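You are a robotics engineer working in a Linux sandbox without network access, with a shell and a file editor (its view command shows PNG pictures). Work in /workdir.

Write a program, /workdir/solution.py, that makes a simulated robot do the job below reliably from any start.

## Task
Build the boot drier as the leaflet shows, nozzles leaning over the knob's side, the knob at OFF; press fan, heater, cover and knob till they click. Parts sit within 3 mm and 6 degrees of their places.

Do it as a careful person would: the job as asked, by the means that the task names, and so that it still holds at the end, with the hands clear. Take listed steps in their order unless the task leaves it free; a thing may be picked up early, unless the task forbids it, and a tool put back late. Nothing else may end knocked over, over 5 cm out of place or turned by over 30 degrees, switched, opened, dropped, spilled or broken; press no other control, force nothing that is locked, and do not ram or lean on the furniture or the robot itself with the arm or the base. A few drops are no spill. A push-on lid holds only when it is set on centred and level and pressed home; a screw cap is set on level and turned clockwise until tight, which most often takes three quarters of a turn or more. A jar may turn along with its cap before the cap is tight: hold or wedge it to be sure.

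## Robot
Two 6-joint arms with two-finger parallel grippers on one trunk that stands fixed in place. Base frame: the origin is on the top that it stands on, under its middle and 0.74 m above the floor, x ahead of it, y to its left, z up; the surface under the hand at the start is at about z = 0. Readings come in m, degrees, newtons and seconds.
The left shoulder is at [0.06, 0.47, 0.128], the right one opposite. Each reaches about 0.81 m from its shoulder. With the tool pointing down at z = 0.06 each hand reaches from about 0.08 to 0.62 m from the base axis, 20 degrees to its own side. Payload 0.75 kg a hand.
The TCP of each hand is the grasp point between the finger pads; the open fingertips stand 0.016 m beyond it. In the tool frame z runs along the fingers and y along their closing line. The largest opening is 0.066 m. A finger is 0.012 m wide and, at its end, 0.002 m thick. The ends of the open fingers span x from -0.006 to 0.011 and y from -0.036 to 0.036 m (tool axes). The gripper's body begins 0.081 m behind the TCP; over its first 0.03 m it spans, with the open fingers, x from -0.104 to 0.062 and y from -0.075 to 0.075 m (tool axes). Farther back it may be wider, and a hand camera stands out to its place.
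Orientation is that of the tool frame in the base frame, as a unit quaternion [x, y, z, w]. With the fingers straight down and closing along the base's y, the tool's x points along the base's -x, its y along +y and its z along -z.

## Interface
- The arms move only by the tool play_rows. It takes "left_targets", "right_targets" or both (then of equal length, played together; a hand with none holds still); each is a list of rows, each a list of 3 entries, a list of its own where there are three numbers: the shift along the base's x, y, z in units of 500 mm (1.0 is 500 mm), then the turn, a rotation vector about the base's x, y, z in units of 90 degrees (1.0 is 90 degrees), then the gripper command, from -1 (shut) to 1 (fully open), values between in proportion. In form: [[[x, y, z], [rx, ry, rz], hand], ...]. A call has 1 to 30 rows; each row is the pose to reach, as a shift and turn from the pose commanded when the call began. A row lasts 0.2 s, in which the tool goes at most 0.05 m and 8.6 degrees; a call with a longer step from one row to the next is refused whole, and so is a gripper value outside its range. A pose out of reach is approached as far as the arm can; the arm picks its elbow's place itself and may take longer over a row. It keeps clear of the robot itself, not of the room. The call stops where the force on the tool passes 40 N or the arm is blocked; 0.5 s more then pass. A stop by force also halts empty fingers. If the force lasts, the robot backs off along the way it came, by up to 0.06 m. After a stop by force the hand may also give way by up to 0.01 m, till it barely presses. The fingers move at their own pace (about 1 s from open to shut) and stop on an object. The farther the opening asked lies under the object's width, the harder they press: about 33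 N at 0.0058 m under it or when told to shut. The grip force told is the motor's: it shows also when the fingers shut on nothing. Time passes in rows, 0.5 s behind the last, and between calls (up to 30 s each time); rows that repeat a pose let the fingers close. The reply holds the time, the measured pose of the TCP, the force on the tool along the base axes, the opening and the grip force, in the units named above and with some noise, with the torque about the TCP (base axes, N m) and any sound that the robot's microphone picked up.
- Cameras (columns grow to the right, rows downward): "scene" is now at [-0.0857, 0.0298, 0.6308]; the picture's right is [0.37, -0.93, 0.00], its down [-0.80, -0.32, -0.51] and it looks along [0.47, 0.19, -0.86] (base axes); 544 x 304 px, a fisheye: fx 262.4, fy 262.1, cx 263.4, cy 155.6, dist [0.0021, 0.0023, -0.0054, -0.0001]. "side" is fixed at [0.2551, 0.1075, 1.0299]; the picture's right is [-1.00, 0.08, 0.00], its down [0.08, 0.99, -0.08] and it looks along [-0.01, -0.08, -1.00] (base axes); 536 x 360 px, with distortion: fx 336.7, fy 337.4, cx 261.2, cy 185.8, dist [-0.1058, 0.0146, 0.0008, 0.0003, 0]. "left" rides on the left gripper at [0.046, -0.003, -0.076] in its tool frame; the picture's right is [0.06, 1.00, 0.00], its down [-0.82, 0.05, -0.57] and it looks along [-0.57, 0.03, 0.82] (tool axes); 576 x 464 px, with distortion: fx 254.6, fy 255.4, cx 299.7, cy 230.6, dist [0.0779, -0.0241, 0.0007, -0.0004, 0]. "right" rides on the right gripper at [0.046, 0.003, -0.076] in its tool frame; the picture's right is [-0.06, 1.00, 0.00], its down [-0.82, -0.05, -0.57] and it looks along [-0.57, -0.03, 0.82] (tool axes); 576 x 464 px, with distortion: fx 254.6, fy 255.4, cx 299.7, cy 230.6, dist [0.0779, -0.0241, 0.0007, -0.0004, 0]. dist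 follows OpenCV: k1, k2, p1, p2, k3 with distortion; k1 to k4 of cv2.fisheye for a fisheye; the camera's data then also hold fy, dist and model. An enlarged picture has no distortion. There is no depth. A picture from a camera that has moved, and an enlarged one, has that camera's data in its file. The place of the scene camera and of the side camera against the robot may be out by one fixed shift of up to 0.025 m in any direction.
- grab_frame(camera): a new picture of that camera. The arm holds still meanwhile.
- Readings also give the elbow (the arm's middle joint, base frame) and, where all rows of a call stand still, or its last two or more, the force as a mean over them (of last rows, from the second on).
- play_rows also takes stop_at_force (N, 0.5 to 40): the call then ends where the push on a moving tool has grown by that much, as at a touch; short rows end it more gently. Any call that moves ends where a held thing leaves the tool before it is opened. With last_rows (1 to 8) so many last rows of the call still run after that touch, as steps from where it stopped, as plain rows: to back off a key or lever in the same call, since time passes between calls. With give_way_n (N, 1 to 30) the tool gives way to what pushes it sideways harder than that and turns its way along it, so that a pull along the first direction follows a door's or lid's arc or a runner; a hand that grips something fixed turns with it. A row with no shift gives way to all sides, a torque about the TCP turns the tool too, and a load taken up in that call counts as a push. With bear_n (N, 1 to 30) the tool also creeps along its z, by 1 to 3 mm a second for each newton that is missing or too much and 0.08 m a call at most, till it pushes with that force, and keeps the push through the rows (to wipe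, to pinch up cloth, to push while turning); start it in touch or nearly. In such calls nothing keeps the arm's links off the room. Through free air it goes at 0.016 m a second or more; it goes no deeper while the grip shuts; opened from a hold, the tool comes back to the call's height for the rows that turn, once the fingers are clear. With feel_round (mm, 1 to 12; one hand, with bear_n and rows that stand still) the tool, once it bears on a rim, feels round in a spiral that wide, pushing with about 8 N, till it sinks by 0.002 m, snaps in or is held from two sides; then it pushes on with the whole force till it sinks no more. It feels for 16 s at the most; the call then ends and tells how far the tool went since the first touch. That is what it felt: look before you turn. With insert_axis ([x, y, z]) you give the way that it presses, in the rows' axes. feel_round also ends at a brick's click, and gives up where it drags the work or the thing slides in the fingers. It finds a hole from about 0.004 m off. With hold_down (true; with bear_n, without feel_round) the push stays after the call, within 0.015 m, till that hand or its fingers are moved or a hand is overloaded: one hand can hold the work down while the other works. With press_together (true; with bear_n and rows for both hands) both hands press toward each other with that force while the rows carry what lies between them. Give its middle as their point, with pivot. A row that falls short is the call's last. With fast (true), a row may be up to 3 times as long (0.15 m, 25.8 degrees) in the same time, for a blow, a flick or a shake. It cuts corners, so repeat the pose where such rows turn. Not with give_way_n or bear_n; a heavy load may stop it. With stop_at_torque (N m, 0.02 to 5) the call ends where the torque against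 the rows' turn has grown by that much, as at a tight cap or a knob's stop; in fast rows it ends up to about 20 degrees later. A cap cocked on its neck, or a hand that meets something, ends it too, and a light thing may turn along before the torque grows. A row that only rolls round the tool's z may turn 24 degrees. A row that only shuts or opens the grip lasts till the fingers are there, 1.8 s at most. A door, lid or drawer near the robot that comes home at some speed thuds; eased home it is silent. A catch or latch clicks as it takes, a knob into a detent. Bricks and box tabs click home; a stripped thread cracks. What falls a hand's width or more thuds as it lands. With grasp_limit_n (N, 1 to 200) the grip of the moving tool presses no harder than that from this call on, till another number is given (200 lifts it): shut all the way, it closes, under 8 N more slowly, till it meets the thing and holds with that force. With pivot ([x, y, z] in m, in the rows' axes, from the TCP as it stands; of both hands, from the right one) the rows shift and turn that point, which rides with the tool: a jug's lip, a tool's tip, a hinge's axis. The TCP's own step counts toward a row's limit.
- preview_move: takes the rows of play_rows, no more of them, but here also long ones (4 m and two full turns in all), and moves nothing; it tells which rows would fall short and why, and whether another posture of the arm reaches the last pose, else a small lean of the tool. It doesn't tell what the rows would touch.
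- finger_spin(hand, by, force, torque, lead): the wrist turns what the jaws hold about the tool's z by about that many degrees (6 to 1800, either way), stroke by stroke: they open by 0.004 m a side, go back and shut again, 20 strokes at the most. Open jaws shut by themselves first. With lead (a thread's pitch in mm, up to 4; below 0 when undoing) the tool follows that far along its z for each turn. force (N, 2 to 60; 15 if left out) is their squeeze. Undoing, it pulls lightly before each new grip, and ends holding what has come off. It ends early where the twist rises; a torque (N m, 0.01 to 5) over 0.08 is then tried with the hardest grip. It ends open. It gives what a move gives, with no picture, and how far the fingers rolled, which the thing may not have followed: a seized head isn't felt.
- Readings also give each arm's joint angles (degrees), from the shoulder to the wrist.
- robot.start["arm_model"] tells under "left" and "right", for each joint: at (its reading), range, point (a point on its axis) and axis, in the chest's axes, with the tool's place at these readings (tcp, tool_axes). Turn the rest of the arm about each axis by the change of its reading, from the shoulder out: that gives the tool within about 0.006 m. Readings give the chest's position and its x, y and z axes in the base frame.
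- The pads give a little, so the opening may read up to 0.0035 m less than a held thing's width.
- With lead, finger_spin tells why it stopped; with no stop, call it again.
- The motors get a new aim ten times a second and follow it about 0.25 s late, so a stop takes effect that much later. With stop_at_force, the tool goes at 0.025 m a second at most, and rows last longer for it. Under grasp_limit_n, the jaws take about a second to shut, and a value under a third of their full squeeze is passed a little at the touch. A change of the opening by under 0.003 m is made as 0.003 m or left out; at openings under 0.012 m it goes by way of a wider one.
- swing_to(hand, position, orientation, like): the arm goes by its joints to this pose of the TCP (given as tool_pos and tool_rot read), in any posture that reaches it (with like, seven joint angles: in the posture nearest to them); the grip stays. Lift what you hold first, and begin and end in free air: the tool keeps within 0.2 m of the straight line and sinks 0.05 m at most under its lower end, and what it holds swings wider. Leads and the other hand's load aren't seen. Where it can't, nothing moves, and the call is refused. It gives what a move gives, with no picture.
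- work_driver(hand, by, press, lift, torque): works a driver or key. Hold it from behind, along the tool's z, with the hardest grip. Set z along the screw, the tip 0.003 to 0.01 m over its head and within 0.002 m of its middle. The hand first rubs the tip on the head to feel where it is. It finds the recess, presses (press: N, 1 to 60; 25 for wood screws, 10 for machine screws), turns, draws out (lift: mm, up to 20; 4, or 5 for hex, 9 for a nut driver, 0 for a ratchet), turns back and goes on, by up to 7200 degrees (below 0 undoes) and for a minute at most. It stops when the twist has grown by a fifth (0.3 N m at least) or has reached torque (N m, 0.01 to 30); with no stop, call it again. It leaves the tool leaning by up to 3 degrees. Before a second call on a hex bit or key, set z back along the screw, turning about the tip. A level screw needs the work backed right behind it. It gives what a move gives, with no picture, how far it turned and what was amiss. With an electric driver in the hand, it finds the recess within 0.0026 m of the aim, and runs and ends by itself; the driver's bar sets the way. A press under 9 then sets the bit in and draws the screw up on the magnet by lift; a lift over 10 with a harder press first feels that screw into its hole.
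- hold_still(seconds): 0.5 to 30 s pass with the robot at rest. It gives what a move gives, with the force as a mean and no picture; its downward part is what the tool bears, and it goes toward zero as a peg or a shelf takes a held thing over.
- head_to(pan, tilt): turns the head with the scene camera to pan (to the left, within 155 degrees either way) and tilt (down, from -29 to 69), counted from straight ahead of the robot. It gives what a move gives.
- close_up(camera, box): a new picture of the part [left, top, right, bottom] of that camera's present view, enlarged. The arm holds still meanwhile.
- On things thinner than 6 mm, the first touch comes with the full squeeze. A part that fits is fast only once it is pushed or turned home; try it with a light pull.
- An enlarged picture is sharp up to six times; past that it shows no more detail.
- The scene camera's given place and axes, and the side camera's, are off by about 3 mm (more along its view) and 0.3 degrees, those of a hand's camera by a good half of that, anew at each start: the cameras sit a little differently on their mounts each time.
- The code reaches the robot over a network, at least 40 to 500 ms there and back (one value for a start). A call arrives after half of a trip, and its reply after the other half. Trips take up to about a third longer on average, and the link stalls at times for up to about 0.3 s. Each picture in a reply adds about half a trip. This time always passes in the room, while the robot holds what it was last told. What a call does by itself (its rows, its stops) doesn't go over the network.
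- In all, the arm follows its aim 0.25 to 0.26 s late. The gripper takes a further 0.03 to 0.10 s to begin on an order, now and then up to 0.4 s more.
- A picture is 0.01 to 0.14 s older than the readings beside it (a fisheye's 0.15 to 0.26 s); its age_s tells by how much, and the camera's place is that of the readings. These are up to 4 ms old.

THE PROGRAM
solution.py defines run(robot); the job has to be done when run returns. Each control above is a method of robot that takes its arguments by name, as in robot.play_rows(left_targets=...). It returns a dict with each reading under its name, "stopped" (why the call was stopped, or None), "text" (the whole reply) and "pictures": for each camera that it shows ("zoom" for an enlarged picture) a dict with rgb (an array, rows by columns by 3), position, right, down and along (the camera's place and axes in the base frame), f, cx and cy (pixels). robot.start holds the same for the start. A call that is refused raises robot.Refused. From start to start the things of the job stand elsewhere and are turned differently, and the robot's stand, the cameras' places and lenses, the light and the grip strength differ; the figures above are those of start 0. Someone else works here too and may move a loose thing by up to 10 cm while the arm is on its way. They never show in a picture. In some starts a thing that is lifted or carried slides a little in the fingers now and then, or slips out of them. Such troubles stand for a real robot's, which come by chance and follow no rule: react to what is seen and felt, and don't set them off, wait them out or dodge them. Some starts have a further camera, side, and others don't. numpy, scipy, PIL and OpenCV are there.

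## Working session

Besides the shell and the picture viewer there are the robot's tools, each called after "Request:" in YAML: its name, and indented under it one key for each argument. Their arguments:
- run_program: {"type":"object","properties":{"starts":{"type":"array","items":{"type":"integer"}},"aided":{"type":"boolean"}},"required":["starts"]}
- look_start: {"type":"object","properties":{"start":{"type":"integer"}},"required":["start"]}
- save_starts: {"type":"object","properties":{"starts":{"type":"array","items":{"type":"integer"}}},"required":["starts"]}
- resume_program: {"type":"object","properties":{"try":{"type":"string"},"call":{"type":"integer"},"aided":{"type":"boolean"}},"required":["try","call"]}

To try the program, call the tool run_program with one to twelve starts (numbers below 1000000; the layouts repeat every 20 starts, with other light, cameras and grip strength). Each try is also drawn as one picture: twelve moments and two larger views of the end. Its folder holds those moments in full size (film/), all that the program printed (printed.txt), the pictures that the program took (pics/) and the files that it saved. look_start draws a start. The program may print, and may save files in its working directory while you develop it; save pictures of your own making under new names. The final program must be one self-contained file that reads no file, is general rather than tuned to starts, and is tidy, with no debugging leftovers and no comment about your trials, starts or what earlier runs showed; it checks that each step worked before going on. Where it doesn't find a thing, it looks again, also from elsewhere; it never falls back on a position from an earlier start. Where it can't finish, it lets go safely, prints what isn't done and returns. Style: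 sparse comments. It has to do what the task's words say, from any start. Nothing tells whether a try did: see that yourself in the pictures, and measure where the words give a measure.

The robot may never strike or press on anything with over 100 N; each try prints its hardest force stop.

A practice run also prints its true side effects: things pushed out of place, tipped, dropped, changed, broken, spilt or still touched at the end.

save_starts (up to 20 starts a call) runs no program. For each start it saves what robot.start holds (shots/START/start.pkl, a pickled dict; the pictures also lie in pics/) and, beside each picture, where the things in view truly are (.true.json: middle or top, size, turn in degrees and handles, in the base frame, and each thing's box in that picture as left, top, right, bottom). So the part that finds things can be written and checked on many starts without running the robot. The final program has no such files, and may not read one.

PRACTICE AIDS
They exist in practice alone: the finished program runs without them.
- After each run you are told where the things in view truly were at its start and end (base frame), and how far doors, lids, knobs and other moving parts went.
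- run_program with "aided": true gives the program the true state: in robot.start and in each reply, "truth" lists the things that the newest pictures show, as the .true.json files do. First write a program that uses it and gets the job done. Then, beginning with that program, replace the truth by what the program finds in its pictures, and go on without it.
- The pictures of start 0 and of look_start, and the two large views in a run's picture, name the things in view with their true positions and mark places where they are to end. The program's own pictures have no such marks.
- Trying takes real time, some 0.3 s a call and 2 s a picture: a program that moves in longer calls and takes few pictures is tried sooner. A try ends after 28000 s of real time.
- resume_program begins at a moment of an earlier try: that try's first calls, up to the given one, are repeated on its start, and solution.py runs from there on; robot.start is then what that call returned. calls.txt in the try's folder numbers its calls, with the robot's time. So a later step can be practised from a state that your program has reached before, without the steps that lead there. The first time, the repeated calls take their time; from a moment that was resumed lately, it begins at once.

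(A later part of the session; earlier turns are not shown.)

Request:
run_program:
  starts: [42,43,44,45,46,47,48,49,50,59,40,51]

```text
start 42: the program ran to its end; ended at 917 s after 604 calls; force stops 0; side effects: none; picture: runs/020_start42/film.png
truly, at the start (base frame, m): drier case middle [0.287, 0.061, 0.034], turned 171.0 degrees; air filter middle [0.41, 0.19, 0.024], turned -90.0 degrees; air tube middle [0.438, -0.265, 0.061], turned -80.0 degrees; toe nozzle middle [0.428, 0.335, 0.04], turned -108.0 degrees; air tube middle [0.341, -0.256, 0.061], turned -46.0 degrees; toe nozzle middle [0.194, -0.275, 0.039], turned 167.0 degrees; fan wheel middle [0.255, 0.212, 0.021], turned 28.0 degrees; heater block middle [0.423, 0.253, 0.015], turned 175.0 degrees; drier cover middle [0.34, -0.165, 0.022], turned 0.0 degrees; timer knob middle [0.23, 0.332, 0.015], turned 45.0 degrees; drier kit board middle [0.34, 0.025, 0.008], turned -90.0 degrees; drier leaflet middle [0.6, 0.069, 0.133], turned -92.0 degrees
truly, at the end (base frame, m): drier case middle [0.287, 0.061, 0.034], turned 171.0 degrees; air filter middle [0.354, 0.025, 0.036], turned 171.0 degrees; air tube middle [0.224, 0.046, 0.12], turned -10.0 degrees; toe nozzle middle [0.344, 0.037, 0.189], turned 171.0 degrees; air tube middle [0.343, 0.027, 0.12], turned -9.0 degrees; toe nozzle middle [0.225, 0.056, 0.189], turned 170.0 degrees; fan wheel middle [0.291, 0.035, 0.039], turned -129.0 degrees; heater block middle [0.222, 0.047, 0.035], turned 171.0 degrees; drier cover middle [0.283, 0.037, 0.071], turned 171.0 degrees; timer knob middle [0.235, 0.115, 0.049], turned 173.0 degrees
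The boot drier is built.
fil fan hea cov tub tub noz noz kno calls 604 pics 183 sim 914 real 1122

start 43: the program ran to its end; ended at 933 s after 590 calls; force stops 0; side effects: none; picture: runs/020_start43/film.png
truly, at the start (base frame, m): drier case middle [0.313, 0.078, 0.034], turned -178.0 degrees; air filter middle [0.41, 0.19, 0.024], turned -90.0 degrees; air tube middle [0.274, -0.281, 0.061], turned 111.0 degrees; toe nozzle middle [0.413, 0.329, 0.04], turned 95.0 degrees; air tube middle [0.45, -0.27, 0.061], turned 120.0 degrees; toe nozzle middle [0.19, -0.274, 0.038], turned 157.0 degrees; fan wheel middle [0.248, 0.221, 0.021], turned 116.0 degrees; heater block middle [0.41, 0.25, 0.023], turned -90.0 degrees; drier cover middle [0.34, -0.165, 0.022], turned 0.0 degrees; timer knob middle [0.325, 0.286, 0.015], turned 118.0 degrees; drier kit board middle [0.34, 0.025, 0.008], turned -90.0 degrees; drier leaflet middle [0.6, 0.073, 0.133], turned -90.0 degrees
truly, at the end (base frame, m): drier case middle [0.313, 0.078, 0.034], turned -178.0 degrees; air filter middle [0.385, 0.056, 0.036], turned 2.0 degrees; air tube middle [0.254, 0.051, 0.12], turned -178.0 degrees; toe nozzle middle [0.373, 0.066, 0.189], turned -179.0 degrees; air tube middle [0.373, 0.055, 0.12], turned -179.0 degrees; toe nozzle middle [0.254, 0.061, 0.189], turned -178.0 degrees; fan wheel middle [0.322, 0.053, 0.039], turned -27.0 degrees; heater block middle [0.252, 0.051, 0.035], turned -179.0 degrees; drier cover middle [0.314, 0.053, 0.071], turned -178.0 degrees; timer knob middle [0.252, 0.121, 0.049], turned -179.0 degrees
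The boot drier is built.
fil fan hea cov tub tub noz noz kno calls 590 pics 173 sim 927 real 1109

start 44: the program ran to its end; ended at 1202 s after 655 calls; force stops 0; side effects: none; picture: runs/020_start44/film.png
truly, at the start (base frame, m): drier case middle [0.267, 0.033, 0.032], turned -1.0 degrees; air filter middle [0.41, 0.24, 0.024], turned -90.0 degrees; air tube middle [0.43, -0.23, 0.061], turned -90.0 degrees; toe nozzle middle [0.352, 0.351, 0.04], turned -99.0 degrees; air tube middle [0.324, -0.217, 0.061], turned 70.0 degrees; toe nozzle middle [0.26, -0.23, 0.04], turned -90.0 degrees; fan wheel middle [0.262, 0.299, 0.021], turned -141.0 degrees; heater block middle [0.41, 0.3, 0.023], turned -90.0 degrees; drier cover middle [0.34, -0.115, 0.022], turned 0.0 degrees; timer knob middle [0.248, 0.185, 0.015], turned 61.0 degrees; drier kit board middle [0.34, 0.075, 0.008], turned -90.0 degrees; drier leaflet middle [0.596, 0.07, 0.133], turned -91.0 degrees
truly, at the end (base frame, m): drier case middle [0.267, 0.032, 0.032], turned -1.0 degrees; air filter middle [0.195, 0.058, 0.033], turned 180.0 degrees; air tube middle [0.326, 0.056, 0.12], turned -1.0 degrees; toe nozzle middle [0.324, 0.046, 0.189], turned -1.0 degrees; air tube middle [0.207, 0.057, 0.118], turned 179.0 degrees; toe nozzle middle [0.206, 0.047, 0.187], turned -1.0 degrees; fan wheel middle [0.259, 0.057, 0.037], turned 60.0 degrees; heater block middle [0.329, 0.056, 0.035], turned 179.0 degrees; drier cover middle [0.267, 0.057, 0.07], turned 179.0 degrees; timer knob middle [0.327, -0.014, 0.049], turned 0.0 degrees
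Trouble: the knob isn't where it was
The boot drier is built.
fil fan hea cov tub tub noz noz kno calls 655 pics 201 sim 1193 real 1295

start 45: the program ran to its end; ended at 1314 s after 708 calls; force stops 0; side effects: none; picture: runs/020_start45/film.png
truly, at the start (base frame, m): drier case middle [0.27, -0.026, 0.034], turned -15.0 degrees; air filter middle [0.36, 0.14, 0.024], turned -90.0 degrees; air tube middle [0.399, -0.327, 0.061], turned -18.0 degrees; toe nozzle middle [0.388, 0.212, 0.04], turned -3.0 degrees; air tube middle [0.287, -0.321, 0.061], turned -19.0 degrees; toe nozzle middle [0.182, -0.323, 0.04], turned 105.0 degrees; fan wheel middle [0.208, 0.178, 0.021], turned 19.0 degrees; heater block middle [0.206, 0.255, 0.015], turned -165.0 degrees; drier cover middle [0.29, -0.215, 0.022], turned 0.0 degrees; timer knob middle [0.293, 0.219, 0.015], turned 161.0 degrees; drier kit board middle [0.29, -0.025, 0.008], turned -90.0 degrees; drier leaflet middle [0.557, 0.065, 0.133], turned -95.0 degrees
truly, at the end (base frame, m): drier case middle [0.27, -0.025, 0.034], turned -15.0 degrees; air filter middle [0.206, 0.018, 0.036], turned -15.0 degrees; air tube middle [0.334, -0.017, 0.12], turned -15.0 degrees; toe nozzle middle [0.331, -0.026, 0.189], turned -15.0 degrees; air tube middle [0.218, 0.014, 0.12], turned -15.0 degrees; toe nozzle middle [0.215, 0.004, 0.189], turned -15.0 degrees; fan wheel middle [0.268, 0.0, 0.039], turned -105.0 degrees; heater block middle [0.336, -0.018, 0.035], turned -15.0 degrees; drier cover middle [0.276, -0.002, 0.071], turned -15.0 degrees; timer knob middle [0.316, -0.085, 0.049], turned -14.0 degrees
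Trouble: the nozzle isn't where it was
The boot drier is built.
fil fan? + fan hea cov tub tub noz noz kno calls 708 pics 213 sim 1305 real 1394

start 46: the program ran to its end; ended at 1024 s after 648 calls; force stops 0; side effects: none; picture: runs/020_start46/film.png
truly, at the start (base frame, m): drier case middle [0.32, 0.025, 0.034], turned -90.0 degrees; air filter middle [0.41, 0.19, 0.024], turned -90.0 degrees; air tube middle [0.43, -0.28, 0.061], turned -90.0 degrees; toe nozzle middle [0.295, 0.327, 0.04], turned -89.0 degrees; air tube middle [0.367, -0.266, 0.061], turned 123.0 degrees; toe nozzle middle [0.223, -0.26, 0.04], turned 32.0 degrees; fan wheel middle [0.273, 0.191, 0.021], turned -24.0 degrees; heater block middle [0.426, 0.248, 0.015], turned -176.0 degrees; drier cover middle [0.38, -0.155, 0.022], turned 5.0 degrees; timer knob middle [0.22, 0.27, 0.015], turned -65.0 degrees; drier kit board middle [0.34, 0.025, 0.008], turned -90.0 degrees; drier leaflet middle [0.615, -0.001, 0.133], turned -89.0 degrees
truly, at the end (base frame, m): drier case middle [0.32, 0.025, 0.034], turned -90.0 degrees; air filter middle [0.344, 0.098, 0.036], turned 90.0 degrees; air tube middle [0.344, -0.035, 0.12], turned -91.0 degrees; toe nozzle middle [0.335, 0.085, 0.189], turned -90.0 degrees; air tube middle [0.345, 0.085, 0.12], turned -90.0 degrees; toe nozzle middle [0.335, -0.034, 0.189], turned -91.0 degrees; fan wheel middle [0.345, 0.033, 0.039], turned 180.0 degrees; heater block middle [0.345, -0.037, 0.035], turned -90.0 degrees; drier cover middle [0.345, 0.025, 0.071], turned -90.0 degrees; timer knob middle [0.275, -0.035, 0.049], turned -91.0 degrees
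The boot drier is built.
fil fan hea cov tub tub noz noz kno calls 648 pics 191 sim 1019 real 1184

start 47: the program ran to its end; ended at 968 s after 636 calls; force stops 0; side effects: none; picture: runs/020_start47/film.png
truly, at the start (base frame, m): drier case middle [0.269, 0.081, 0.032], turned -170.0 degrees; air filter middle [0.41, 0.19, 0.024], turned -90.0 degrees; air tube middle [0.357, -0.256, 0.061], turned 117.0 degrees; toe nozzle middle [0.366, 0.32, 0.04], turned 25.0 degrees; air tube middle [0.137, -0.157, 0.018], turned -10.0 degrees; toe nozzle middle [0.26, -0.28, 0.04], turned -90.0 degrees; fan wheel middle [0.285, 0.22, 0.021], turned -90.0 degrees; heater block middle [0.41, 0.25, 0.023], turned -90.0 degrees; drier cover middle [0.355, -0.105, 0.022], turned 175.0 degrees; timer knob middle [0.211, 0.22, 0.015], turned 79.0 degrees; drier kit board middle [0.34, 0.025, 0.008], turned -90.0 degrees; drier leaflet middle [0.617, -0.048, 0.133], turned -89.0 degrees
truly, at the end (base frame, m): drier case middle [0.27, 0.081, 0.032], turned -170.0 degrees; air filter middle [0.344, 0.07, 0.036], turned -170.0 degrees; air tube middle [0.331, 0.068, 0.12], turned -170.0 degrees; toe nozzle middle [0.328, 0.078, 0.189], turned -170.0 degrees; air tube middle [0.213, 0.046, 0.118], turned -170.0 degrees; toe nozzle middle [0.21, 0.055, 0.187], turned -170.0 degrees; fan wheel middle [0.282, 0.058, 0.038], turned 160.0 degrees; heater block middle [0.213, 0.046, 0.033], turned -170.0 degrees; drier cover middle [0.273, 0.057, 0.07], turned -170.0 degrees; timer knob middle [0.202, 0.115, 0.047], turned -170.0 degrees
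The boot drier is built.
fil fan hea cov tub tub noz noz kno calls 636 pics 196 sim 963 real 1072

start 48: the program ran to its end; ended at 1394 s after 731 calls; force stops 0; side effects: none; picture: runs/020_start48/film.png
truly, at the start (base frame, m): drier case middle [0.253, 0.03, 0.032], turned 4.0 degrees; air filter middle [0.41, 0.19, 0.024], turned -90.0 degrees; air tube middle [0.395, -0.256, 0.061], turned 90.0 degrees; toe nozzle middle [0.441, 0.318, 0.04], turned -35.0 degrees; air tube middle [0.339, -0.282, 0.061], turned 57.0 degrees; toe nozzle middle [0.212, -0.253, 0.04], turned -80.0 degrees; fan wheel middle [0.193, 0.318, 0.019], turned 118.0 degrees; heater block middle [0.282, 0.226, 0.015], turned -176.0 degrees; drier cover middle [0.34, -0.165, 0.022], turned 0.0 degrees; timer knob middle [0.329, 0.317, 0.015], turned 95.0 degrees; drier kit board middle [0.34, 0.025, 0.008], turned -90.0 degrees; drier leaflet middle [0.611, 0.071, 0.133], turned -86.0 degrees
truly, at the end (base frame, m): drier case middle [0.253, 0.028, 0.032], turned 4.0 degrees; air filter middle [0.18, 0.048, 0.033], turned -176.0 degrees; air tube middle [0.31, 0.057, 0.12], turned -177.0 degrees; toe nozzle middle [0.309, 0.047, 0.189], turned 3.0 degrees; air tube middle [0.19, 0.049, 0.118], turned -176.0 degrees; toe nozzle middle [0.189, 0.038, 0.187], turned 4.0 degrees; fan wheel middle [0.243, 0.052, 0.037], turned 33.0 degrees; heater block middle [0.313, 0.057, 0.035], turned -176.0 degrees; drier cover middle [0.251, 0.053, 0.07], turned 4.0 degrees; timer knob middle [0.316, -0.013, 0.049], turned 4.0 degrees
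Trouble: the knob isn't where it was
The boot drier is built.
fil fan hea cov tub tub noz noz kno calls 731 pics 215 sim 1384 real 1464

start 49: the program ran to its end; ended at 1833 s after 973 calls; force stops 0; side effects: none; picture: runs/020_start49/film.png
truly, at the start (base frame, m): drier case middle [0.32, 0.025, 0.034], turned -90.0 degrees; air filter middle [0.41, 0.19, 0.024], turned -90.0 degrees; air tube middle [0.387, -0.274, 0.061], turned -109.0 degrees; toe nozzle middle [0.44, 0.309, 0.04], turned -63.0 degrees; air tube middle [0.324, -0.278, 0.061], turned -55.0 degrees; toe nozzle middle [0.194, -0.283, 0.038], turned 9.0 degrees; fan wheel middle [0.334, 0.262, 0.021], turned 172.0 degrees; heater block middle [0.198, 0.131, 0.014], turned -180.0 degrees; drier cover middle [0.34, -0.165, 0.022], turned 0.0 degrees; timer knob middle [0.304, 0.328, 0.015], turned 0.0 degrees; drier kit board middle [0.34, 0.025, 0.008], turned -90.0 degrees; drier leaflet middle [0.595, 0.112, 0.133], turned -90.0 degrees
truly, at the end (base frame, m): drier case middle [0.32, 0.025, 0.034], turned -90.0 degrees; air filter middle [0.344, 0.098, 0.036], turned -90.0 degrees; air tube middle [0.344, 0.085, 0.12], turned 90.0 degrees; toe nozzle middle [0.334, 0.085, 0.189], turned -90.0 degrees; air tube middle [0.344, -0.035, 0.12], turned 90.0 degrees; toe nozzle middle [0.334, -0.035, 0.189], turned -90.0 degrees; fan wheel middle [0.345, 0.033, 0.039], turned -30.0 degrees; heater block middle [0.345, -0.037, 0.035], turned 90.0 degrees; drier cover middle [0.345, 0.025, 0.071], turned -90.0 degrees; timer knob middle [0.275, -0.035, 0.049], turned -92.0 degrees
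Trouble: stopped in row 30 (right hand): the held thing left the tool; the commanded pose is now the measured one
Trouble: stopped in row 6 (right hand): the held thing left the tool; the commanded pose is now the measured one
Trouble: the heater isn't where it was
Trouble: the heater isn't where it was
Trouble: the heater isn't where it was
Trouble: the heater isn't where it was
Trouble: the heater isn't where it was
The boot drier is built.
fil fan hea cov tub tub noz noz kno? + kno calls 973 pics 338 sim 1822 real 1825

start 50: the program ran to its end; ended at 1247 s after 755 calls; force stops 0; side effects: none; picture: runs/020_start50/film.png
truly, at the start (base frame, m): drier case middle [0.32, 0.025, 0.034], turned -90.0 degrees; air filter middle [0.41, 0.19, 0.024], turned -90.0 degrees; air tube middle [0.254, -0.285, 0.061], turned 5.0 degrees; toe nozzle middle [0.338, 0.326, 0.04], turned 27.0 degrees; air tube middle [0.132, -0.203, 0.014], turned -69.0 degrees; toe nozzle middle [0.164, -0.016, 0.018], turned -60.0 degrees; fan wheel middle [0.314, 0.249, 0.021], turned -179.0 degrees; heater block middle [0.41, 0.25, 0.023], turned -90.0 degrees; drier cover middle [0.34, -0.165, 0.022], turned 0.0 degrees; timer knob middle [0.223, 0.286, 0.015], turned 27.0 degrees; drier kit board middle [0.34, 0.025, 0.008], turned -90.0 degrees; drier leaflet middle [0.618, 0.048, 0.133], turned -90.0 degrees
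truly, at the end (base frame, m): drier case middle [0.32, 0.025, 0.034], turned -90.0 degrees; air filter middle [0.345, 0.098, 0.036], turned 90.0 degrees; air tube middle [0.345, 0.085, 0.12], turned -90.0 degrees; toe nozzle middle [0.335, 0.086, 0.189], turned -90.0 degrees; air tube middle [0.344, -0.035, 0.12], turned -90.0 degrees; toe nozzle middle [0.334, -0.034, 0.189], turned -91.0 degrees; fan wheel middle [0.345, 0.033, 0.039], turned 150.0 degrees; heater block middle [0.345, -0.037, 0.035], turned -90.0 degrees; drier cover middle [0.345, 0.025, 0.071], turned -90.0 degrees; timer knob middle [0.275, -0.035, 0.049], turned -92.0 degrees
The boot drier is built.
fil fan? + fan hea cov tub tub noz noz kno? + kno calls 755 pics 219 sim 1241 real 1337

start 59: the program ran to its end; ended at 1325 s after 705 calls; force stops 0; side effects: none; picture: runs/020_start59/film.png
truly, at the start (base frame, m): drier case middle [0.265, 0.018, 0.034], turned -24.0 degrees; air filter middle [0.41, 0.19, 0.024], turned -90.0 degrees; air tube middle [0.405, -0.272, 0.061], turned -30.0 degrees; toe nozzle middle [0.428, 0.279, 0.04], turned 56.0 degrees; air tube middle [0.144, -0.26, 0.018], turned 17.0 degrees; toe nozzle middle [0.292, -0.27, 0.04], turned -33.0 degrees; fan wheel middle [0.317, 0.186, 0.021], turned -118.0 degrees; heater block middle [0.214, 0.251, 0.015], turned 177.0 degrees; drier cover middle [0.34, -0.165, 0.022], turned 0.0 degrees; timer knob middle [0.339, 0.296, 0.015], turned 18.0 degrees; drier kit board middle [0.34, 0.025, 0.008], turned -90.0 degrees; drier leaflet middle [0.607, 0.113, 0.133], turned -87.0 degrees
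truly, at the end (base frame, m): drier case middle [0.266, 0.018, 0.034], turned -24.0 degrees; air filter middle [0.21, 0.07, 0.036], turned -24.0 degrees; air tube middle [0.221, 0.065, 0.12], turned -24.0 degrees; toe nozzle middle [0.218, 0.056, 0.189], turned -24.0 degrees; air tube middle [0.331, 0.015, 0.12], turned -24.0 degrees; toe nozzle middle [0.327, 0.006, 0.189], turned -24.0 degrees; fan wheel middle [0.269, 0.044, 0.039], turned -144.0 degrees; heater block middle [0.332, 0.015, 0.035], turned 156.0 degrees; drier cover middle [0.276, 0.04, 0.071], turned -24.0 degrees; timer knob middle [0.302, -0.048, 0.049], turned -25.0 degrees
The boot drier is built.
fil fan hea cov tub tub noz noz kno calls 705 pics 203 sim 1315 real 1351

start 40: the program ran to its end; ended at 1221 s after 657 calls; force stops 0; side effects: none; picture: runs/020_start40/film.png
truly, at the start (base frame, m): drier case middle [0.269, 0.042, 0.034], turned 23.0 degrees; air filter middle [0.41, 0.19, 0.024], turned -90.0 degrees; air tube middle [0.446, -0.273, 0.061], turned 100.0 degrees; toe nozzle middle [0.455, 0.272, 0.04], turned 17.0 degrees; air tube middle [0.374, -0.266, 0.061], turned -155.0 degrees; toe nozzle middle [0.234, -0.273, 0.04], turned -96.0 degrees; fan wheel middle [0.231, 0.214, 0.021], turned 120.0 degrees; heater block middle [0.378, 0.248, 0.015], turned -178.0 degrees; drier cover middle [0.34, -0.165, 0.022], turned 0.0 degrees; timer knob middle [0.305, 0.273, 0.015], turned -54.0 degrees; drier kit board middle [0.34, 0.025, 0.008], turned -90.0 degrees; drier leaflet middle [0.613, 0.127, 0.133], turned -94.0 degrees
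truly, at the end (base frame, m): drier case middle [0.269, 0.042, 0.034], turned 23.0 degrees; air filter middle [0.194, 0.037, 0.036], turned -157.0 degrees; air tube middle [0.316, 0.088, 0.12], turned -158.0 degrees; toe nozzle middle [0.32, 0.079, 0.189], turned 22.0 degrees; air tube middle [0.204, 0.042, 0.12], turned 23.0 degrees; toe nozzle middle [0.208, 0.032, 0.189], turned 23.0 degrees; fan wheel middle [0.252, 0.062, 0.039], turned 173.0 degrees; heater block middle [0.317, 0.089, 0.035], turned 23.0 degrees; drier cover middle [0.26, 0.065, 0.071], turned 22.0 degrees; timer knob middle [0.342, 0.023, 0.049], turned 22.0 degrees
The boot drier is built.
fil fan hea cov tub tub noz noz kno calls 657 pics 189 sim 1212 real 1290

start 51: the program ran to its end; ended at 1099 s after 642 calls; force stops 0; side effects: none; picture: runs/020_start51/film.png
truly, at the start (base frame, m): drier case middle [0.22, 0.038, 0.034], turned -59.0 degrees; air filter middle [0.41, 0.19, 0.024], turned -90.0 degrees; air tube middle [0.43, -0.28, 0.061], turned -90.0 degrees; toe nozzle middle [0.394, 0.317, 0.04], turned -123.0 degrees; air tube middle [0.365, -0.242, 0.061], turned 11.0 degrees; toe nozzle middle [0.26, -0.28, 0.04], turned -90.0 degrees; fan wheel middle [0.201, 0.245, 0.02], turned -38.0 degrees; heater block middle [0.395, 0.253, 0.015], turned -179.0 degrees; drier cover middle [0.34, -0.165, 0.022], turned 0.0 degrees; timer knob middle [0.294, 0.285, 0.015], turned 17.0 degrees; drier kit board middle [0.34, 0.025, 0.008], turned -90.0 degrees; drier leaflet middle [0.609, -0.058, 0.133], turned -92.0 degrees
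truly, at the end (base frame, m): drier case middle [0.222, 0.039, 0.034], turned -59.0 degrees; air filter middle [0.206, 0.114, 0.036], turned -59.0 degrees; air tube middle [0.274, 0.0, 0.12], turned -59.0 degrees; toe nozzle middle [0.203, 0.099, 0.189], turned -59.0 degrees; air tube middle [0.212, 0.103, 0.12], turned 121.0 degrees; toe nozzle middle [0.265, -0.006, 0.189], turned -59.0 degrees; fan wheel middle [0.239, 0.058, 0.039], turned 32.0 degrees; heater block middle [0.275, -0.002, 0.035], turned -59.0 degrees; drier cover middle [0.243, 0.051, 0.071], turned -59.0 degrees; timer knob middle [0.214, -0.036, 0.049], turned -59.0 degrees
The boot drier is built.
fil fan hea cov tub tub noz noz kno calls 642 pics 187 sim 1092 real 1211
```

```bash
cd /workdir && grep -h TEXT runs/020_start*/log.txt | cut -d' ' -f3- | cut -c1-120 | sort | uniq -c | sort -rn | head; grep -nE "PICK|SET|INSERT|TROUBLE|SURVEY|SEATED|PRESS|JUMP|in hand|False" runs/020_start49/log.txt | cut -c1-170 | head -80
```

```text
     49 TEXT play_rows [] None snap
      1 TEXT play_rows [] stopped in row 6 (right hand): the held thing left the tool; the commanded pose is now the measured on
      1 TEXT play_rows [] stopped in row 30 (right hand): the held thing left the tool; the commanded pose is now the measured o
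      1 TEXT play_rows [] None pop
14:19 17 SURVEY []
72:45 110 PICK left filter 8 lean 1 [410.3 189.2  23.4] tilt 1
89:63 147  in hand [-0.6  0.2  0.1 -0.2 -0.1  0.1]
90:63 147 INSERT filter lean 0
155:111 225 SEATED filter snap False done True [-0.3  0.   0.4  1.  -0.5 -0. ]
156:111 225 PICK left fan 16 lean 0 [333.6 261.9  20.6] tilt 0
173:129 264  in hand [ 0.5  0.   0.2 -0.  -0.   0.1]
174:129 264 INSERT fan lean 0
232:173 345 SEATED fan snap True done True [-0.1 -0.   0.2 -0.6 -0.   0.3]
233:173 345 PICK left heater 56 lean 11 [198.4 131.6  13.3] tilt 87
253:190 383  in hand [-1.1  0.1 -0.3 -0.1 -0.3 -0. ]
254:190 383 SET heater [127.   90.9   9.4]
276:207 428 PICK right heater 56 lean 55 [140.7  79.    9.3] tilt 90
292:226 464  in hand [-0.5 -0.3 -0.1  0.2 -0.3  0.3]
293:226 464 SET heater [160. -60.   0.]
295:227 474 TROUBLE ('stopped in row 30 (right hand): the held thing left the tool; the commanded pose is now the measured one',)
308:246 492 SURVEY []
309:246 492 PICK right heater 56 lean 40 [217.7 -38.1  14.7] tilt 90
326:264 541  in hand [ 0.2 -0.2 -0.1 -0.  -0.8 -0.3]
327:264 541 SET heater [ 120. -140.    0.]
346:280 580 PICK right heater 18 lean 0 [ 120.6 -140.2   17.1] tilt 0
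363:299 616  in hand [ 0.2 -0.1  0.  -0.2  0.   0.3]
364:299 616 INSERT heater lean 0
373:304 630 TROUBLE ('stopped in row 6 (right hand): the held thing left the tool; the commanded pose is now the measured one',)
400:355 680 SURVEY []
401:355 680 PICK right heater 18 lean 1 [357.5 -36.7  23.1] tilt 1
408:360 713    obs v131 heater False 0.22 119 [ 0.5 -0.4 -0.1  0.1  0.  -0.3] 
409:360 713 TROUBLE ("the heater isn't where it was",)
422:379 735 SURVEY []
423:379 735 PICK right heater 18 lean 11 [357.5 -37.2  23.1] tilt 1
430:384 759    obs v144 heater False 0.22 121 [ 0.9  0.4  1.  -0.2 -0.5 -0.2] 
431:384 759 TROUBLE ("the heater isn't where it was",)
444:402 776 SURVEY []
445:402 776 PICK right heater 18 lean 11 [357.6 -37.4  23.1] tilt 1
452:407 803    obs v157 heater False 0.06 118 [-0.1 -0.   0.1 -0.   0.  -0.1] 
453:407 803 TROUBLE ("the heater isn't where it was",)
466:426 825 SURVEY []
467:426 825 PICK right heater 18 lean 9 [357.7 -37.3  23.1] tilt 1
474:431 850    obs v170 heater False 0.08 94 [-0.  0.  0. -0. -0. -0.] 
475:431 850 TROUBLE ("the heater isn't where it was",)
488:450 868 SURVEY []
489:450 868 PICK right heater 18 lean 9 [357.8 -37.3  23.1] tilt 1
496:455 893    obs v183 heater False 0.07 117 [ 0.   0.2 -0.1 -0.1 -0.  -0.1] 
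497:455 893 TROUBLE ("the heater isn't where it was",)
510:474 911 SURVEY []
511:474 911 PICK left heater 18 lean 11 [357.8 -37.4  23.1] tilt 1
521:482 943    obs v197 heater True 0.60 174 [-9.1  1.7 12.5  0.5 -0.  -0.9] JUMP from 0.33
531:494 963  in hand [ 0.7  0.2 -1.5 -0.2  0.6  0.6]
532:494 963 INSERT heater lean 11
568:525 1010    obs v207 board+ False 0.28 422 [-0.2  0.2  0.   0.2  0.1  0. ] 
594:540 1038 SEATED heater snap True done True [ 0.5 -0.1  0.4 -0.1 -0.2  0.2]
596:542 1050 PICK right cover 12 lean 10 [ 343.8 -163.7   22.4] tilt 0
601:547 1066    obs v211 tube False 0.27 54 [-0.5 -0.2  0.4 -0.  -0.2  0. ] 
615:560 1087  in hand [-0.2 -0.1 -0.  -0.1 -0.1  0. ]
616:560 1087 INSERT cover lean 10
676:598 1151 SEATED cover snap True done True [-0.   0.2  0.3 -0.4  0.1 -0. ]
677:598 1151 PICK right tube 28 lean 30 [ 392.4 -273.    60.3] tilt 0
697:616 1186  in hand [ 0.7  0.3  0.5 -0.2  0.3 -0.2]
698:616 1186 INSERT tube lean 30
781:664 1268 SEATED tube snap False done True [-0.2 -0.1  0.3  0.1 -0.  -0.1]
782:664 1268 PICK right tube 28 lean 15 [ 328.7 -277.1   60.6] tilt 0
798:682 1307  in hand [-3.5  0.3 -1.5 -0.3 -1.9 -0.1]
799:682 1307 INSERT tube lean 17
877:725 1383 SEATED tube snap False done True [ 0.2 -0.   0.2  0.  -0.1  0.3]
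879:726 1393 PICK left nozzle 43 lean 15 [440.4 311.7  40.1] tilt 0
896:744 1428  in hand [-1.2  0.2 -1.  -0.2 -0.5  0.2]
897:744 1428 INSERT nozzle lean 15
921:757 1453    obs v276 tube False 0.26 83 [-0.2  0.   0.2  0.   0.  -0. ] 
945:774 1478    obs v278 tube False 0.25 46 [-0.3 -0.4  0.5  0.1  0.  -0.1] 
959:779 1489 SEATED nozzle snap False done True [ 0.3 -0.3 -0.3  0.1  0.2 -0.3]
961:781 1502 PICK right nozzle 43 lean 22 [ 198.1 -282.9   38.9] tilt 15
981:800 1538  in hand [-0.3  0.1 -0.1 -0.5 -0.2  0.3]
982:800 1538 INSERT nozzle lean 15
1072:850 1621 SEATED nozzle snap False done True [ 0.2 -0.3 -0.   0.6  0.3  0.5]
1074:852 1632 PICK left knob 30 lean 18 [303.9 329.5  15.1] tilt 2
1091:872 1669  in hand [ 0.3  0.1  1.3  0.1  0.2 -0. ]
1092:872 1669 INSERT knob lean 20
1112:889 1701    obs v310 case False 0.30 30 [ 0.8  0.2 -0.7 -0.   0.   0.1] 
1138:910 1732    obs v314 case False 0.26 30 [ 0.7  0.2 -0.4 -0.   0.   0. ] 
1152:923 1751    obs v316 case+ False 0.21 10 [ 0.5  0.   0.2 -0.   0.   0. ] 
```

View /workdir/runs/020_start49/film.png

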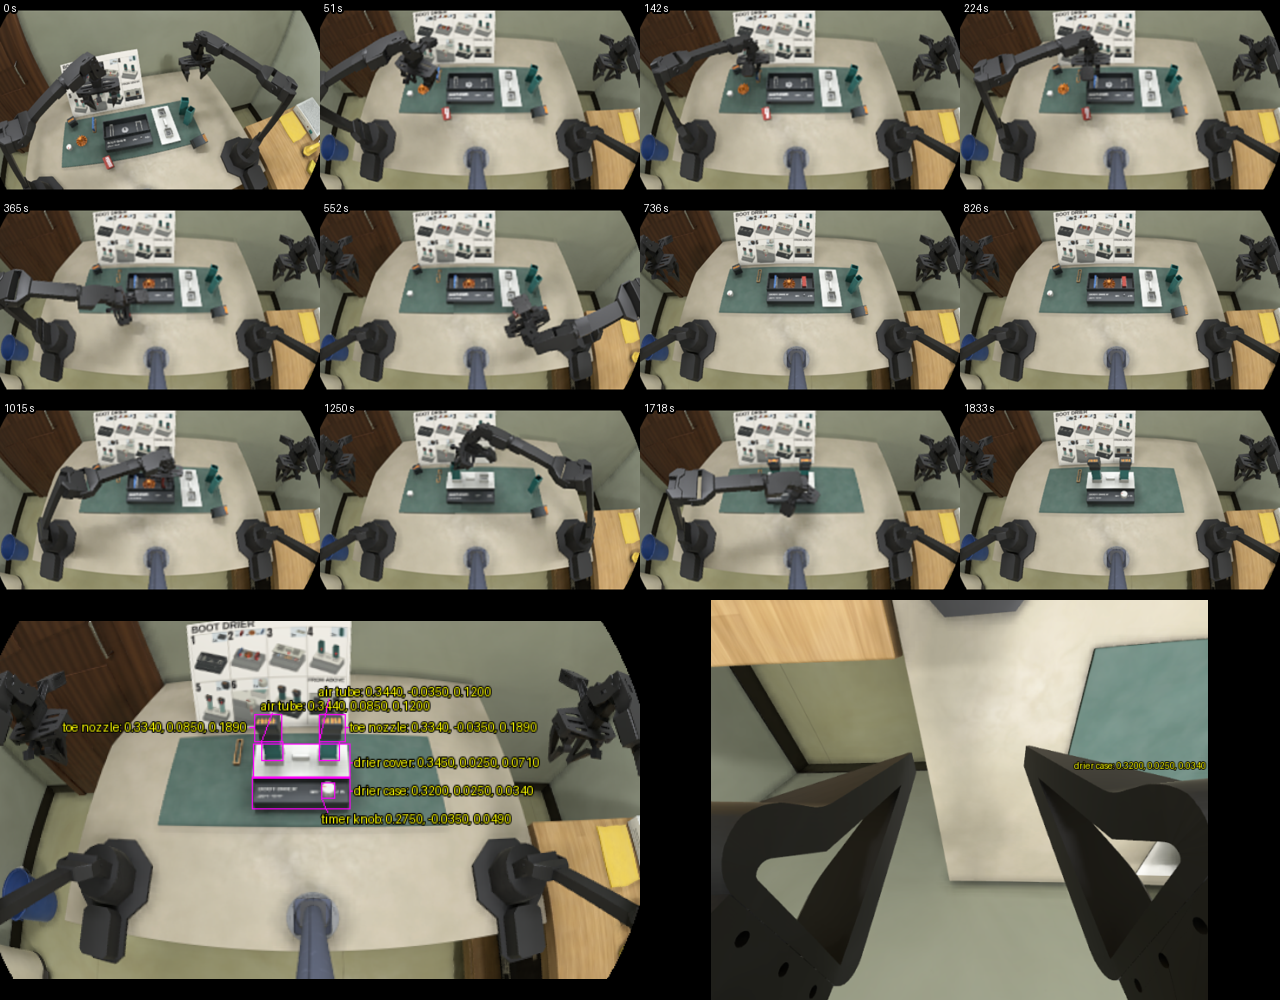

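```bash
cd /workdir && cat src/c_parts.py && grep -n -B3 -A12 "pop" runs/020_start*/log.txt | cut -c1-190 | head -40
```

```text
# ---------------------------------------------------------------- the kit (mm)

PAD, TIP = np.array([[2.7, 0, 8], [2.7, 0, 16]]) * MM
HALF_TURN = (EYE, pose(rz(180)))
AROUND = range(-180, 180, 15)
FROM_ABOVE = (-45, -30, -20, -10, 0, 10, 20, 30, 45)


def span(x0, x1, y0, y1, z):
    return rect(x1 - x0, y1 - y0, z, (x0 + x1) / 2, (y0 + y1) / 2)


def block(w, d, z0, z1, x=0, y=0):
    return np.array([[x, y, (z0 + z1) / 2], [w / 2, d / 2, (z1 - z0) / 2]]) * MM


def socket(shape, paint, w, d, z0, z1, x=0, flat=1.5, wall=3.0, lead=3.0):
    steps = ((0, z0), (0, z1), (flat, z1), (wall, z1 - lead), (wall, z0))
    return shape.loft(paint, *[rect(w - 2 * i, d - 2 * i, z, x) for i, z in steps], caps=False)


def rounded(shape, paint, w, d, z0, z1, r, y=0):
    steps = ((0, z0), (0, z1 - r), (0.3 * r, z1 - 0.3 * r), (r, z1))
    return shape.loft(paint, *[rect(w - 2 * i, d - 2 * i, z, 0, y) for i, z in steps], soft=True)


def grille(shape, paint, x, count, pitch, width, z0, z1):
    for side in (1, -1):
        for y in (np.arange(count) - (count - 1) / 2) * pitch:
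            a, b = y - width / 2, y + width / 2
            shape.mark(paint, np.array([[x, a, z0], [x, b, z0], [x, b, z1], [x, a, z1]]) * [side, side, 1])
    return shape


def pinches(points, heading, width, leans):
    """Grasps (tool pose in the part, width) that close along a level heading of the part."""
    turns = [rz(heading - 90 + flip) @ ry(180 + lean) for flip in (0, 180) for lean in leans]
    return [(pose(R, np.array(p) * MM - R @ PAD), width * MM) for p in points for R in turns]


class Kind:
    """How a sort of thing looks, what room it takes, how it can rest and how it can be held."""

    def __init__(self, shape, paint, blocks, rests=(), twins=(EYE,), grasps=()):
        self.shape, self.paint, self.blocks = shape.done(), paint, np.array(blocks)
        self.twins, self.grasps = twins, list(grasps)
        faces = np.stack(np.meshgrid(*[np.linspace(-1, 1, 5)] * 3), -1).reshape(-1, 3)
        faces = faces[(np.abs(faces) == 1).sum(1) > 1]
        self.hull = np.concatenate([centre + faces * half for centre, half in self.blocks])
        self.rests = []
        for R in (np.eye(3), *rests):
            lowest, middle = (shape.corners @ R[2]).min(), R @ shape.middle
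            self.rests.append(pose(R, (-middle[0], -middle[1], -lowest)))


def make_board():
    shape = Shape().loft('board', rect(270, 700, -6), rect(270, 700, 0))
    shape.backdrop = True
    return Kind(shape, 'board', [block(270, 700, -30, 0)])


def make_stand():
    return Kind(socket(Shape(), 'wood', 79.2, 15.2, 0, 10), 'wood', [block(80, 16, 0, 10)])


def make_leaflet():
    shape = Shape().loft('white', rect(4, 420, 0), rect(4, 420, 265, 124))
    return Kind(shape, 'white', [block(200, 420, z, z + 45, 98 + z * 0.47) for z in range(0, 265, 45)])


def make_column(foot, radius, height, berth):
    """A part of the robot's stand, with the berth that the arms give it."""
    shape = Shape().loft('dark', ring(foot, 0, n=16), ring(foot, 20, n=16))
    shape.loft('dark', ring(radius, 20, n=8), ring(radius, 120, n=8))
    sizes = ((2, 0.85), (1.5, 1.5), (0.85, 2))
    return Kind(shape, 'dark', [block(w * r, d * r, 0, h) for r, h in ((foot + 12, 22), (berth, height)) for w, d in sizes])


def make_case():
    shape = socket(Shape(), 'dark', 215.2, 91.2, 0, 55, flat=2.4, wall=3.6, lead=2.4)
    shape.face(rect(208, 84, 10), 'dark')
    rounded(shape, 'dark', 216, 52.4, 0, 34, 3, -71.8)
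    socket(shape, 'grey', 15.2, 79.2, 10, 28, -72)
    socket(shape, 'grey', 25.2, 63.2, 10, 24, 62)
    shape.loft('steel', ring(16, 10, -8), ring(16, 18, -8), caps=False).mark('white', ring(16, 18, -8))
    for x, y, z0, z1 in ((-8, 0, 18, 35), (60, -70, 34, 44)):
        shape.loft('steel', *[ring(r, z, x, y, 12) for r, z in ((3, z0), (3, z1 - 2), (1.5, z1))], soft=True)
        shape.mark('white', ring(1.5, z1 + 0.02, x, y, 12))
    strokes = [(x, x + 2, -68.5, -59) for x in (-95.1, -61.7, -51.9, -42, -32.1, -28.3, -19.2)]
    strokes += [(-28.3, -20.9, y, y + 1.6) for y in (-68.5, -64.5, -60.6)]
    strokes += [(-64.6, -56.7, -60.6, -59), (78.5, 84.3, -75, -73.7), (89.2, 90.9, -74.9, -66.3),
                (93.2, 94.9, -74.9, -70)]
    for x in (30.3, 36.2):
        strokes += [(x, x + 1.5, -73.9, -67.2), (x, x + 4.9, -68.4, -67.2), (x, x + 4.9, -71.4, -70.2)]
    for stroke in strokes:
        shape.mark('white', span(*stroke, 34.4))
    for x, y, r in ((-81.05, -63.75, 4.85), (-70.3, -63.75, 4.85), (25.85, -70.6, 3.4)):
        shape.mark('white', ring(r, 34.4, x, y, 16)).mark('dark', ring(0.63 * r, 34.42, x, y, 12))
    walls = [block(216, 4, 0, 55, 0, y) for y in (-44, 44)] + [block(4, 92, 0, 55, x) for x in (-106, 106)]
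    return Kind(shape, 'dark', walls + [
        block(216, 98, 0, 10), block(216, 52, 0, 34, 0, -72), block(15, 79, 0, 28, -72),
        block(25, 63, 0, 24, 62), block(6, 6, 0, 35, -8), block(6, 6, 0, 44, 60, -70)])


def make_filter():
    shape = Shape().loft('blue', rect(6, 70, 0), rect(7.8, 72, 2), rect(7.8, 72, 35))
    return Kind(grille(shape, 'grey', 3.95, 1, 0, 63, 5, 30), 'blue', [block(8, 72, 0, 35)],
                (ry(90),), HALF_TURN, pinches([(0, 0, 29.5)], 0, 8, FROM_ABOVE))


def make_heater():
    shape = Shape().loft('red', rect(17.2, 55.2, 0), rect(18, 56, 0.6), rect(18, 56, 34))
    grasps = pinches([(0, 0, 26)], 0, 18, FROM_ABOVE) + pinches([(0, 0, 17)], 0, 18, AROUND)
    grasps += pinches([(-3.5, 0, 20), (3.5, 0, 20)], 90, 56, range(-180, 180, 5))
    grasps += [(at(0, 0, 17, ry(a)) @ T, w) for a in (-90, 90) for T, w in pinches([(0, 0, 2)], 0, 34, (-20, 0, 20))]
    return Kind(grille(shape, 'white', 9.4, 14, 3.4, 1.5, 13.2, 30.8), 'red', [block(18, 56, 0, 34)],
                (ry(90), rx(180), rx(90)), HALF_TURN, grasps)


def make_fan():
    shape = Shape().loft('orange', ring(29, 0, n=36), ring(29, 3, n=36))
    shape.loft('orange', ring(8, 3), ring(8, 28), ring(7, 29))
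    for a in range(0, 360, 30):
        shape.loft('orange', *[span(14, 28.5, -0.8, 0.8, z) @ rz(a).T for z in (3, 15)])
    grasps = [g for a in range(0, 180, 30) for g in pinches([(0, 0, 25)], a, 16, FROM_ABOVE)]
    return Kind(shape, 'orange', [block(58, 34, 0, 15), block(34, 58, 0, 15), block(16, 16, 0, 29)],
                (rx(147), rx(90)), [pose(rz(a)) for a in range(0, 360, 30)], grasps)


def make_cover():
    shape = Shape().loft('white', rect(216, 92, 7.2), rect(216, 92, 10.2))
    shape.loft('grey', rect(204, 80, 0), rect(206.8, 82.8, 3), rect(206.8, 82.8, 7.2), soft=True)
    for x in (-60, 60):
        socket(shape, 'grey', 43.2, 35.2, 10.2, 32.5, x)
        for k in range(-2, 3):
            shape.mark('vent', rect(3.6, 20, 10.6, x + 6 * k))
    rounded(shape, 'white', 40, 12, 10.2, 26.8, 2)
    blocks = [block(216, 92, 0, 10), block(40, 12, 0, 27), block(43, 35, 0, 32, -60), block(43, 35, 0, 32, 60)]
    grasps = pinches([(0, 0, 21.5)], 90, 12, FROM_ABOVE[1:-1]) + pinches([(0, 0, 21.5)], 0, 40, FROM_ABOVE)
    return Kind(shape, 'white', blocks, (), HALF_TURN, grasps)


def make_tube():
    steps = ((1.2, 0), (0, 2.4), (0, 107.6), (1.2, 110), (3, 110), (3, 0), (1.2, 0))
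    shape = Shape().loft('teal', *[rect(36 - 2 * i, 28 - 2 * i, z) for i, z in steps], caps=False)
    points = [(0, 0, 14), (0, 0, 96)]
    twins = HALF_TURN + (at(0, 0, 110, rx(180)), at(0, 0, 110, ry(180)))
    return Kind(shape, 'teal', [block(36, 28, 0, 110)], (rx(90), ry(90)), twins,
                pinches(points, 90, 28, AROUND) + pinches(points, 0, 36, AROUND))


def make_nozzle():
    shape = Shape().loft('dark', rect(43.2, 35.2, 0), rect(43.2, 35.2, 21))
    side = np.array([[-18.2, 21.3], [18.2, 21.3], [17.7, 35.1], [8.3, 51.6], [-19.6, 68], [-32.8, 68],
                     [-37.6, 58.7], [-36.7, 55.8]])
    inward = unit(np.roll(side, -1, 0) - side) @ [[0, 1], [-1, 0]]
    inward = (inward + np.roll(inward, 1, 0)) / (1 + (inward * np.roll(inward, 1, 0)).sum(1))[:, None]
    steps = ((-21.4, 3), (-20.5, 0.9), (-18.4, 0), (18.4, 0), (20.5, 0.9), (21.4, 3))
    shape.loft('dark', *[np.c_[np.full(8, x), side + inward * i] for x, i in steps], soft=True)
    for x in range(-14, 15, 7):
        shape.mark('orange', span(x - 2.05, x + 2.05, -32.7, -20.5, 68.2))
    grasps = pinches([(0, -3, 41)], 0, 43, AROUND) + pinches([(0, 0, 11)], 90, 35, AROUND)
    return Kind(shape, 'dark', [block(43, 36, 0, 50), block(43, 40, 40, 68, 0, -18)],
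                (rx(71), ry(90), ry(-90), rx(-120), rx(-150)), (EYE,), grasps)


def make_knob():
    shape = Shape().loft('white', ring(15, 0, n=32), ring(15, 16.5, n=32), ring(13.5, 18, n=32))
    shape.mark('red', span(-13.7, -1.7, -1.4, 1.4, 18.4))
    grasps = [g for a in range(0, 180, 15) for g in pinches([(0, 0, 11.5)], a, 30, FROM_ABOVE)]
    return Kind(shape, 'white', [block(30, 18, 0, 18), block(18, 30, 0, 18)],
                (rx(180), rx(90), ry(90), ry(-90)), (EYE,), grasps)
runs/020_start50/log.txt-939-690 1166   glide l [-0.   0.  -1.  -0.1 -0.1 -0.1] err [ 0.1  0.3  1.  -0.2  0.4  0.2] F [ 2.5 -6.  17. ] push 22
runs/020_start50/log.txt-940-691 1167 TEXT play_rows [] None snap
runs/020_start50/log.txt-941-691 1167   glide l [-0.   0.  -1.   0.2 -0.4 -0.2] err [ 0.  -0.3  0.3 -0.4  0.4  0.1] F [  4.2 -10.1  19. ] push 25
runs/020_start50/log.txt:942:692 1169 TEXT play_rows [] None pop
runs/020_start50/log.txt-943-692 1169   glide l [0. 0. 0. 0. 0. 0.] err [-0.6  0.5  0.2  0.2  0.3 -0.3] F [-0.7  0.9  0.8] push 8
runs/020_start50/log.txt-944-695 1170    obs v195 case+ True 0.47 12 [ 1.8  0.2  0.8 -0.   0.2  0. ] 
runs/020_start50/log.txt-945-695 1170    obs v194 board+ True 0.64 127 [ 0.6  0.4 -0.1 -0.1 -0.1  0.1] 
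runs/020_start50/log.txt-946-695 1170    obs v194 knob True 0.63 237 [ 0.1 -0.1 -0.4 -0.  -0.3 -0.1] 
runs/020_start50/log.txt-947-695 1170    obs v195 case True 0.40 33 [ 2.   0.5 -1.  -0.1  0.1  0.4] 
runs/020_start50/log.txt-948-695 1170    obs v194 case True 0.63 188 [-0.8 -0.2  0.1  0.1  0.1 -0.4] 
runs/020_start50/log.txt-949-695 1170  sight [-0.7 -0.5 -1.9 -0.1 -0.4 -0.1]
runs/020_start50/log.txt-950-695 1170  bear 18.876
runs/020_start50/log.txt-951-696 1172   glide l [ 0.4 -0.8 -2.5  0.3 -0.6 -0.1] err [-0.1 -0.4  2.4 -0.   0.3  0.2] F [-4.1 10.2  2.7] push 0
runs/020_start50/log.txt-952-697 1174   glide l [-0.  -0.  -1.   0.  -0.3 -0.2] err [-0.1  0.   1.  -0.1  0.1  0.1] F [ 0.8 -1.3  6.1] push 4
runs/020_start50/log.txt-953-698 1175   glide l [-0.  -0.  -1.   0.1 -0.1 -0.1] err [0.1 0.1 1.  0.  0.  0. ] F [ 0.1  0.4 13.2] push 8
runs/020_start50/log.txt-954-699 1176   glide l [-0. -0. -1. -0. -0. -0.] err [-0.1  0.1  1.   0.1  0.1  0. ] F [ 0.1 -2.2 13.3] push 12
```

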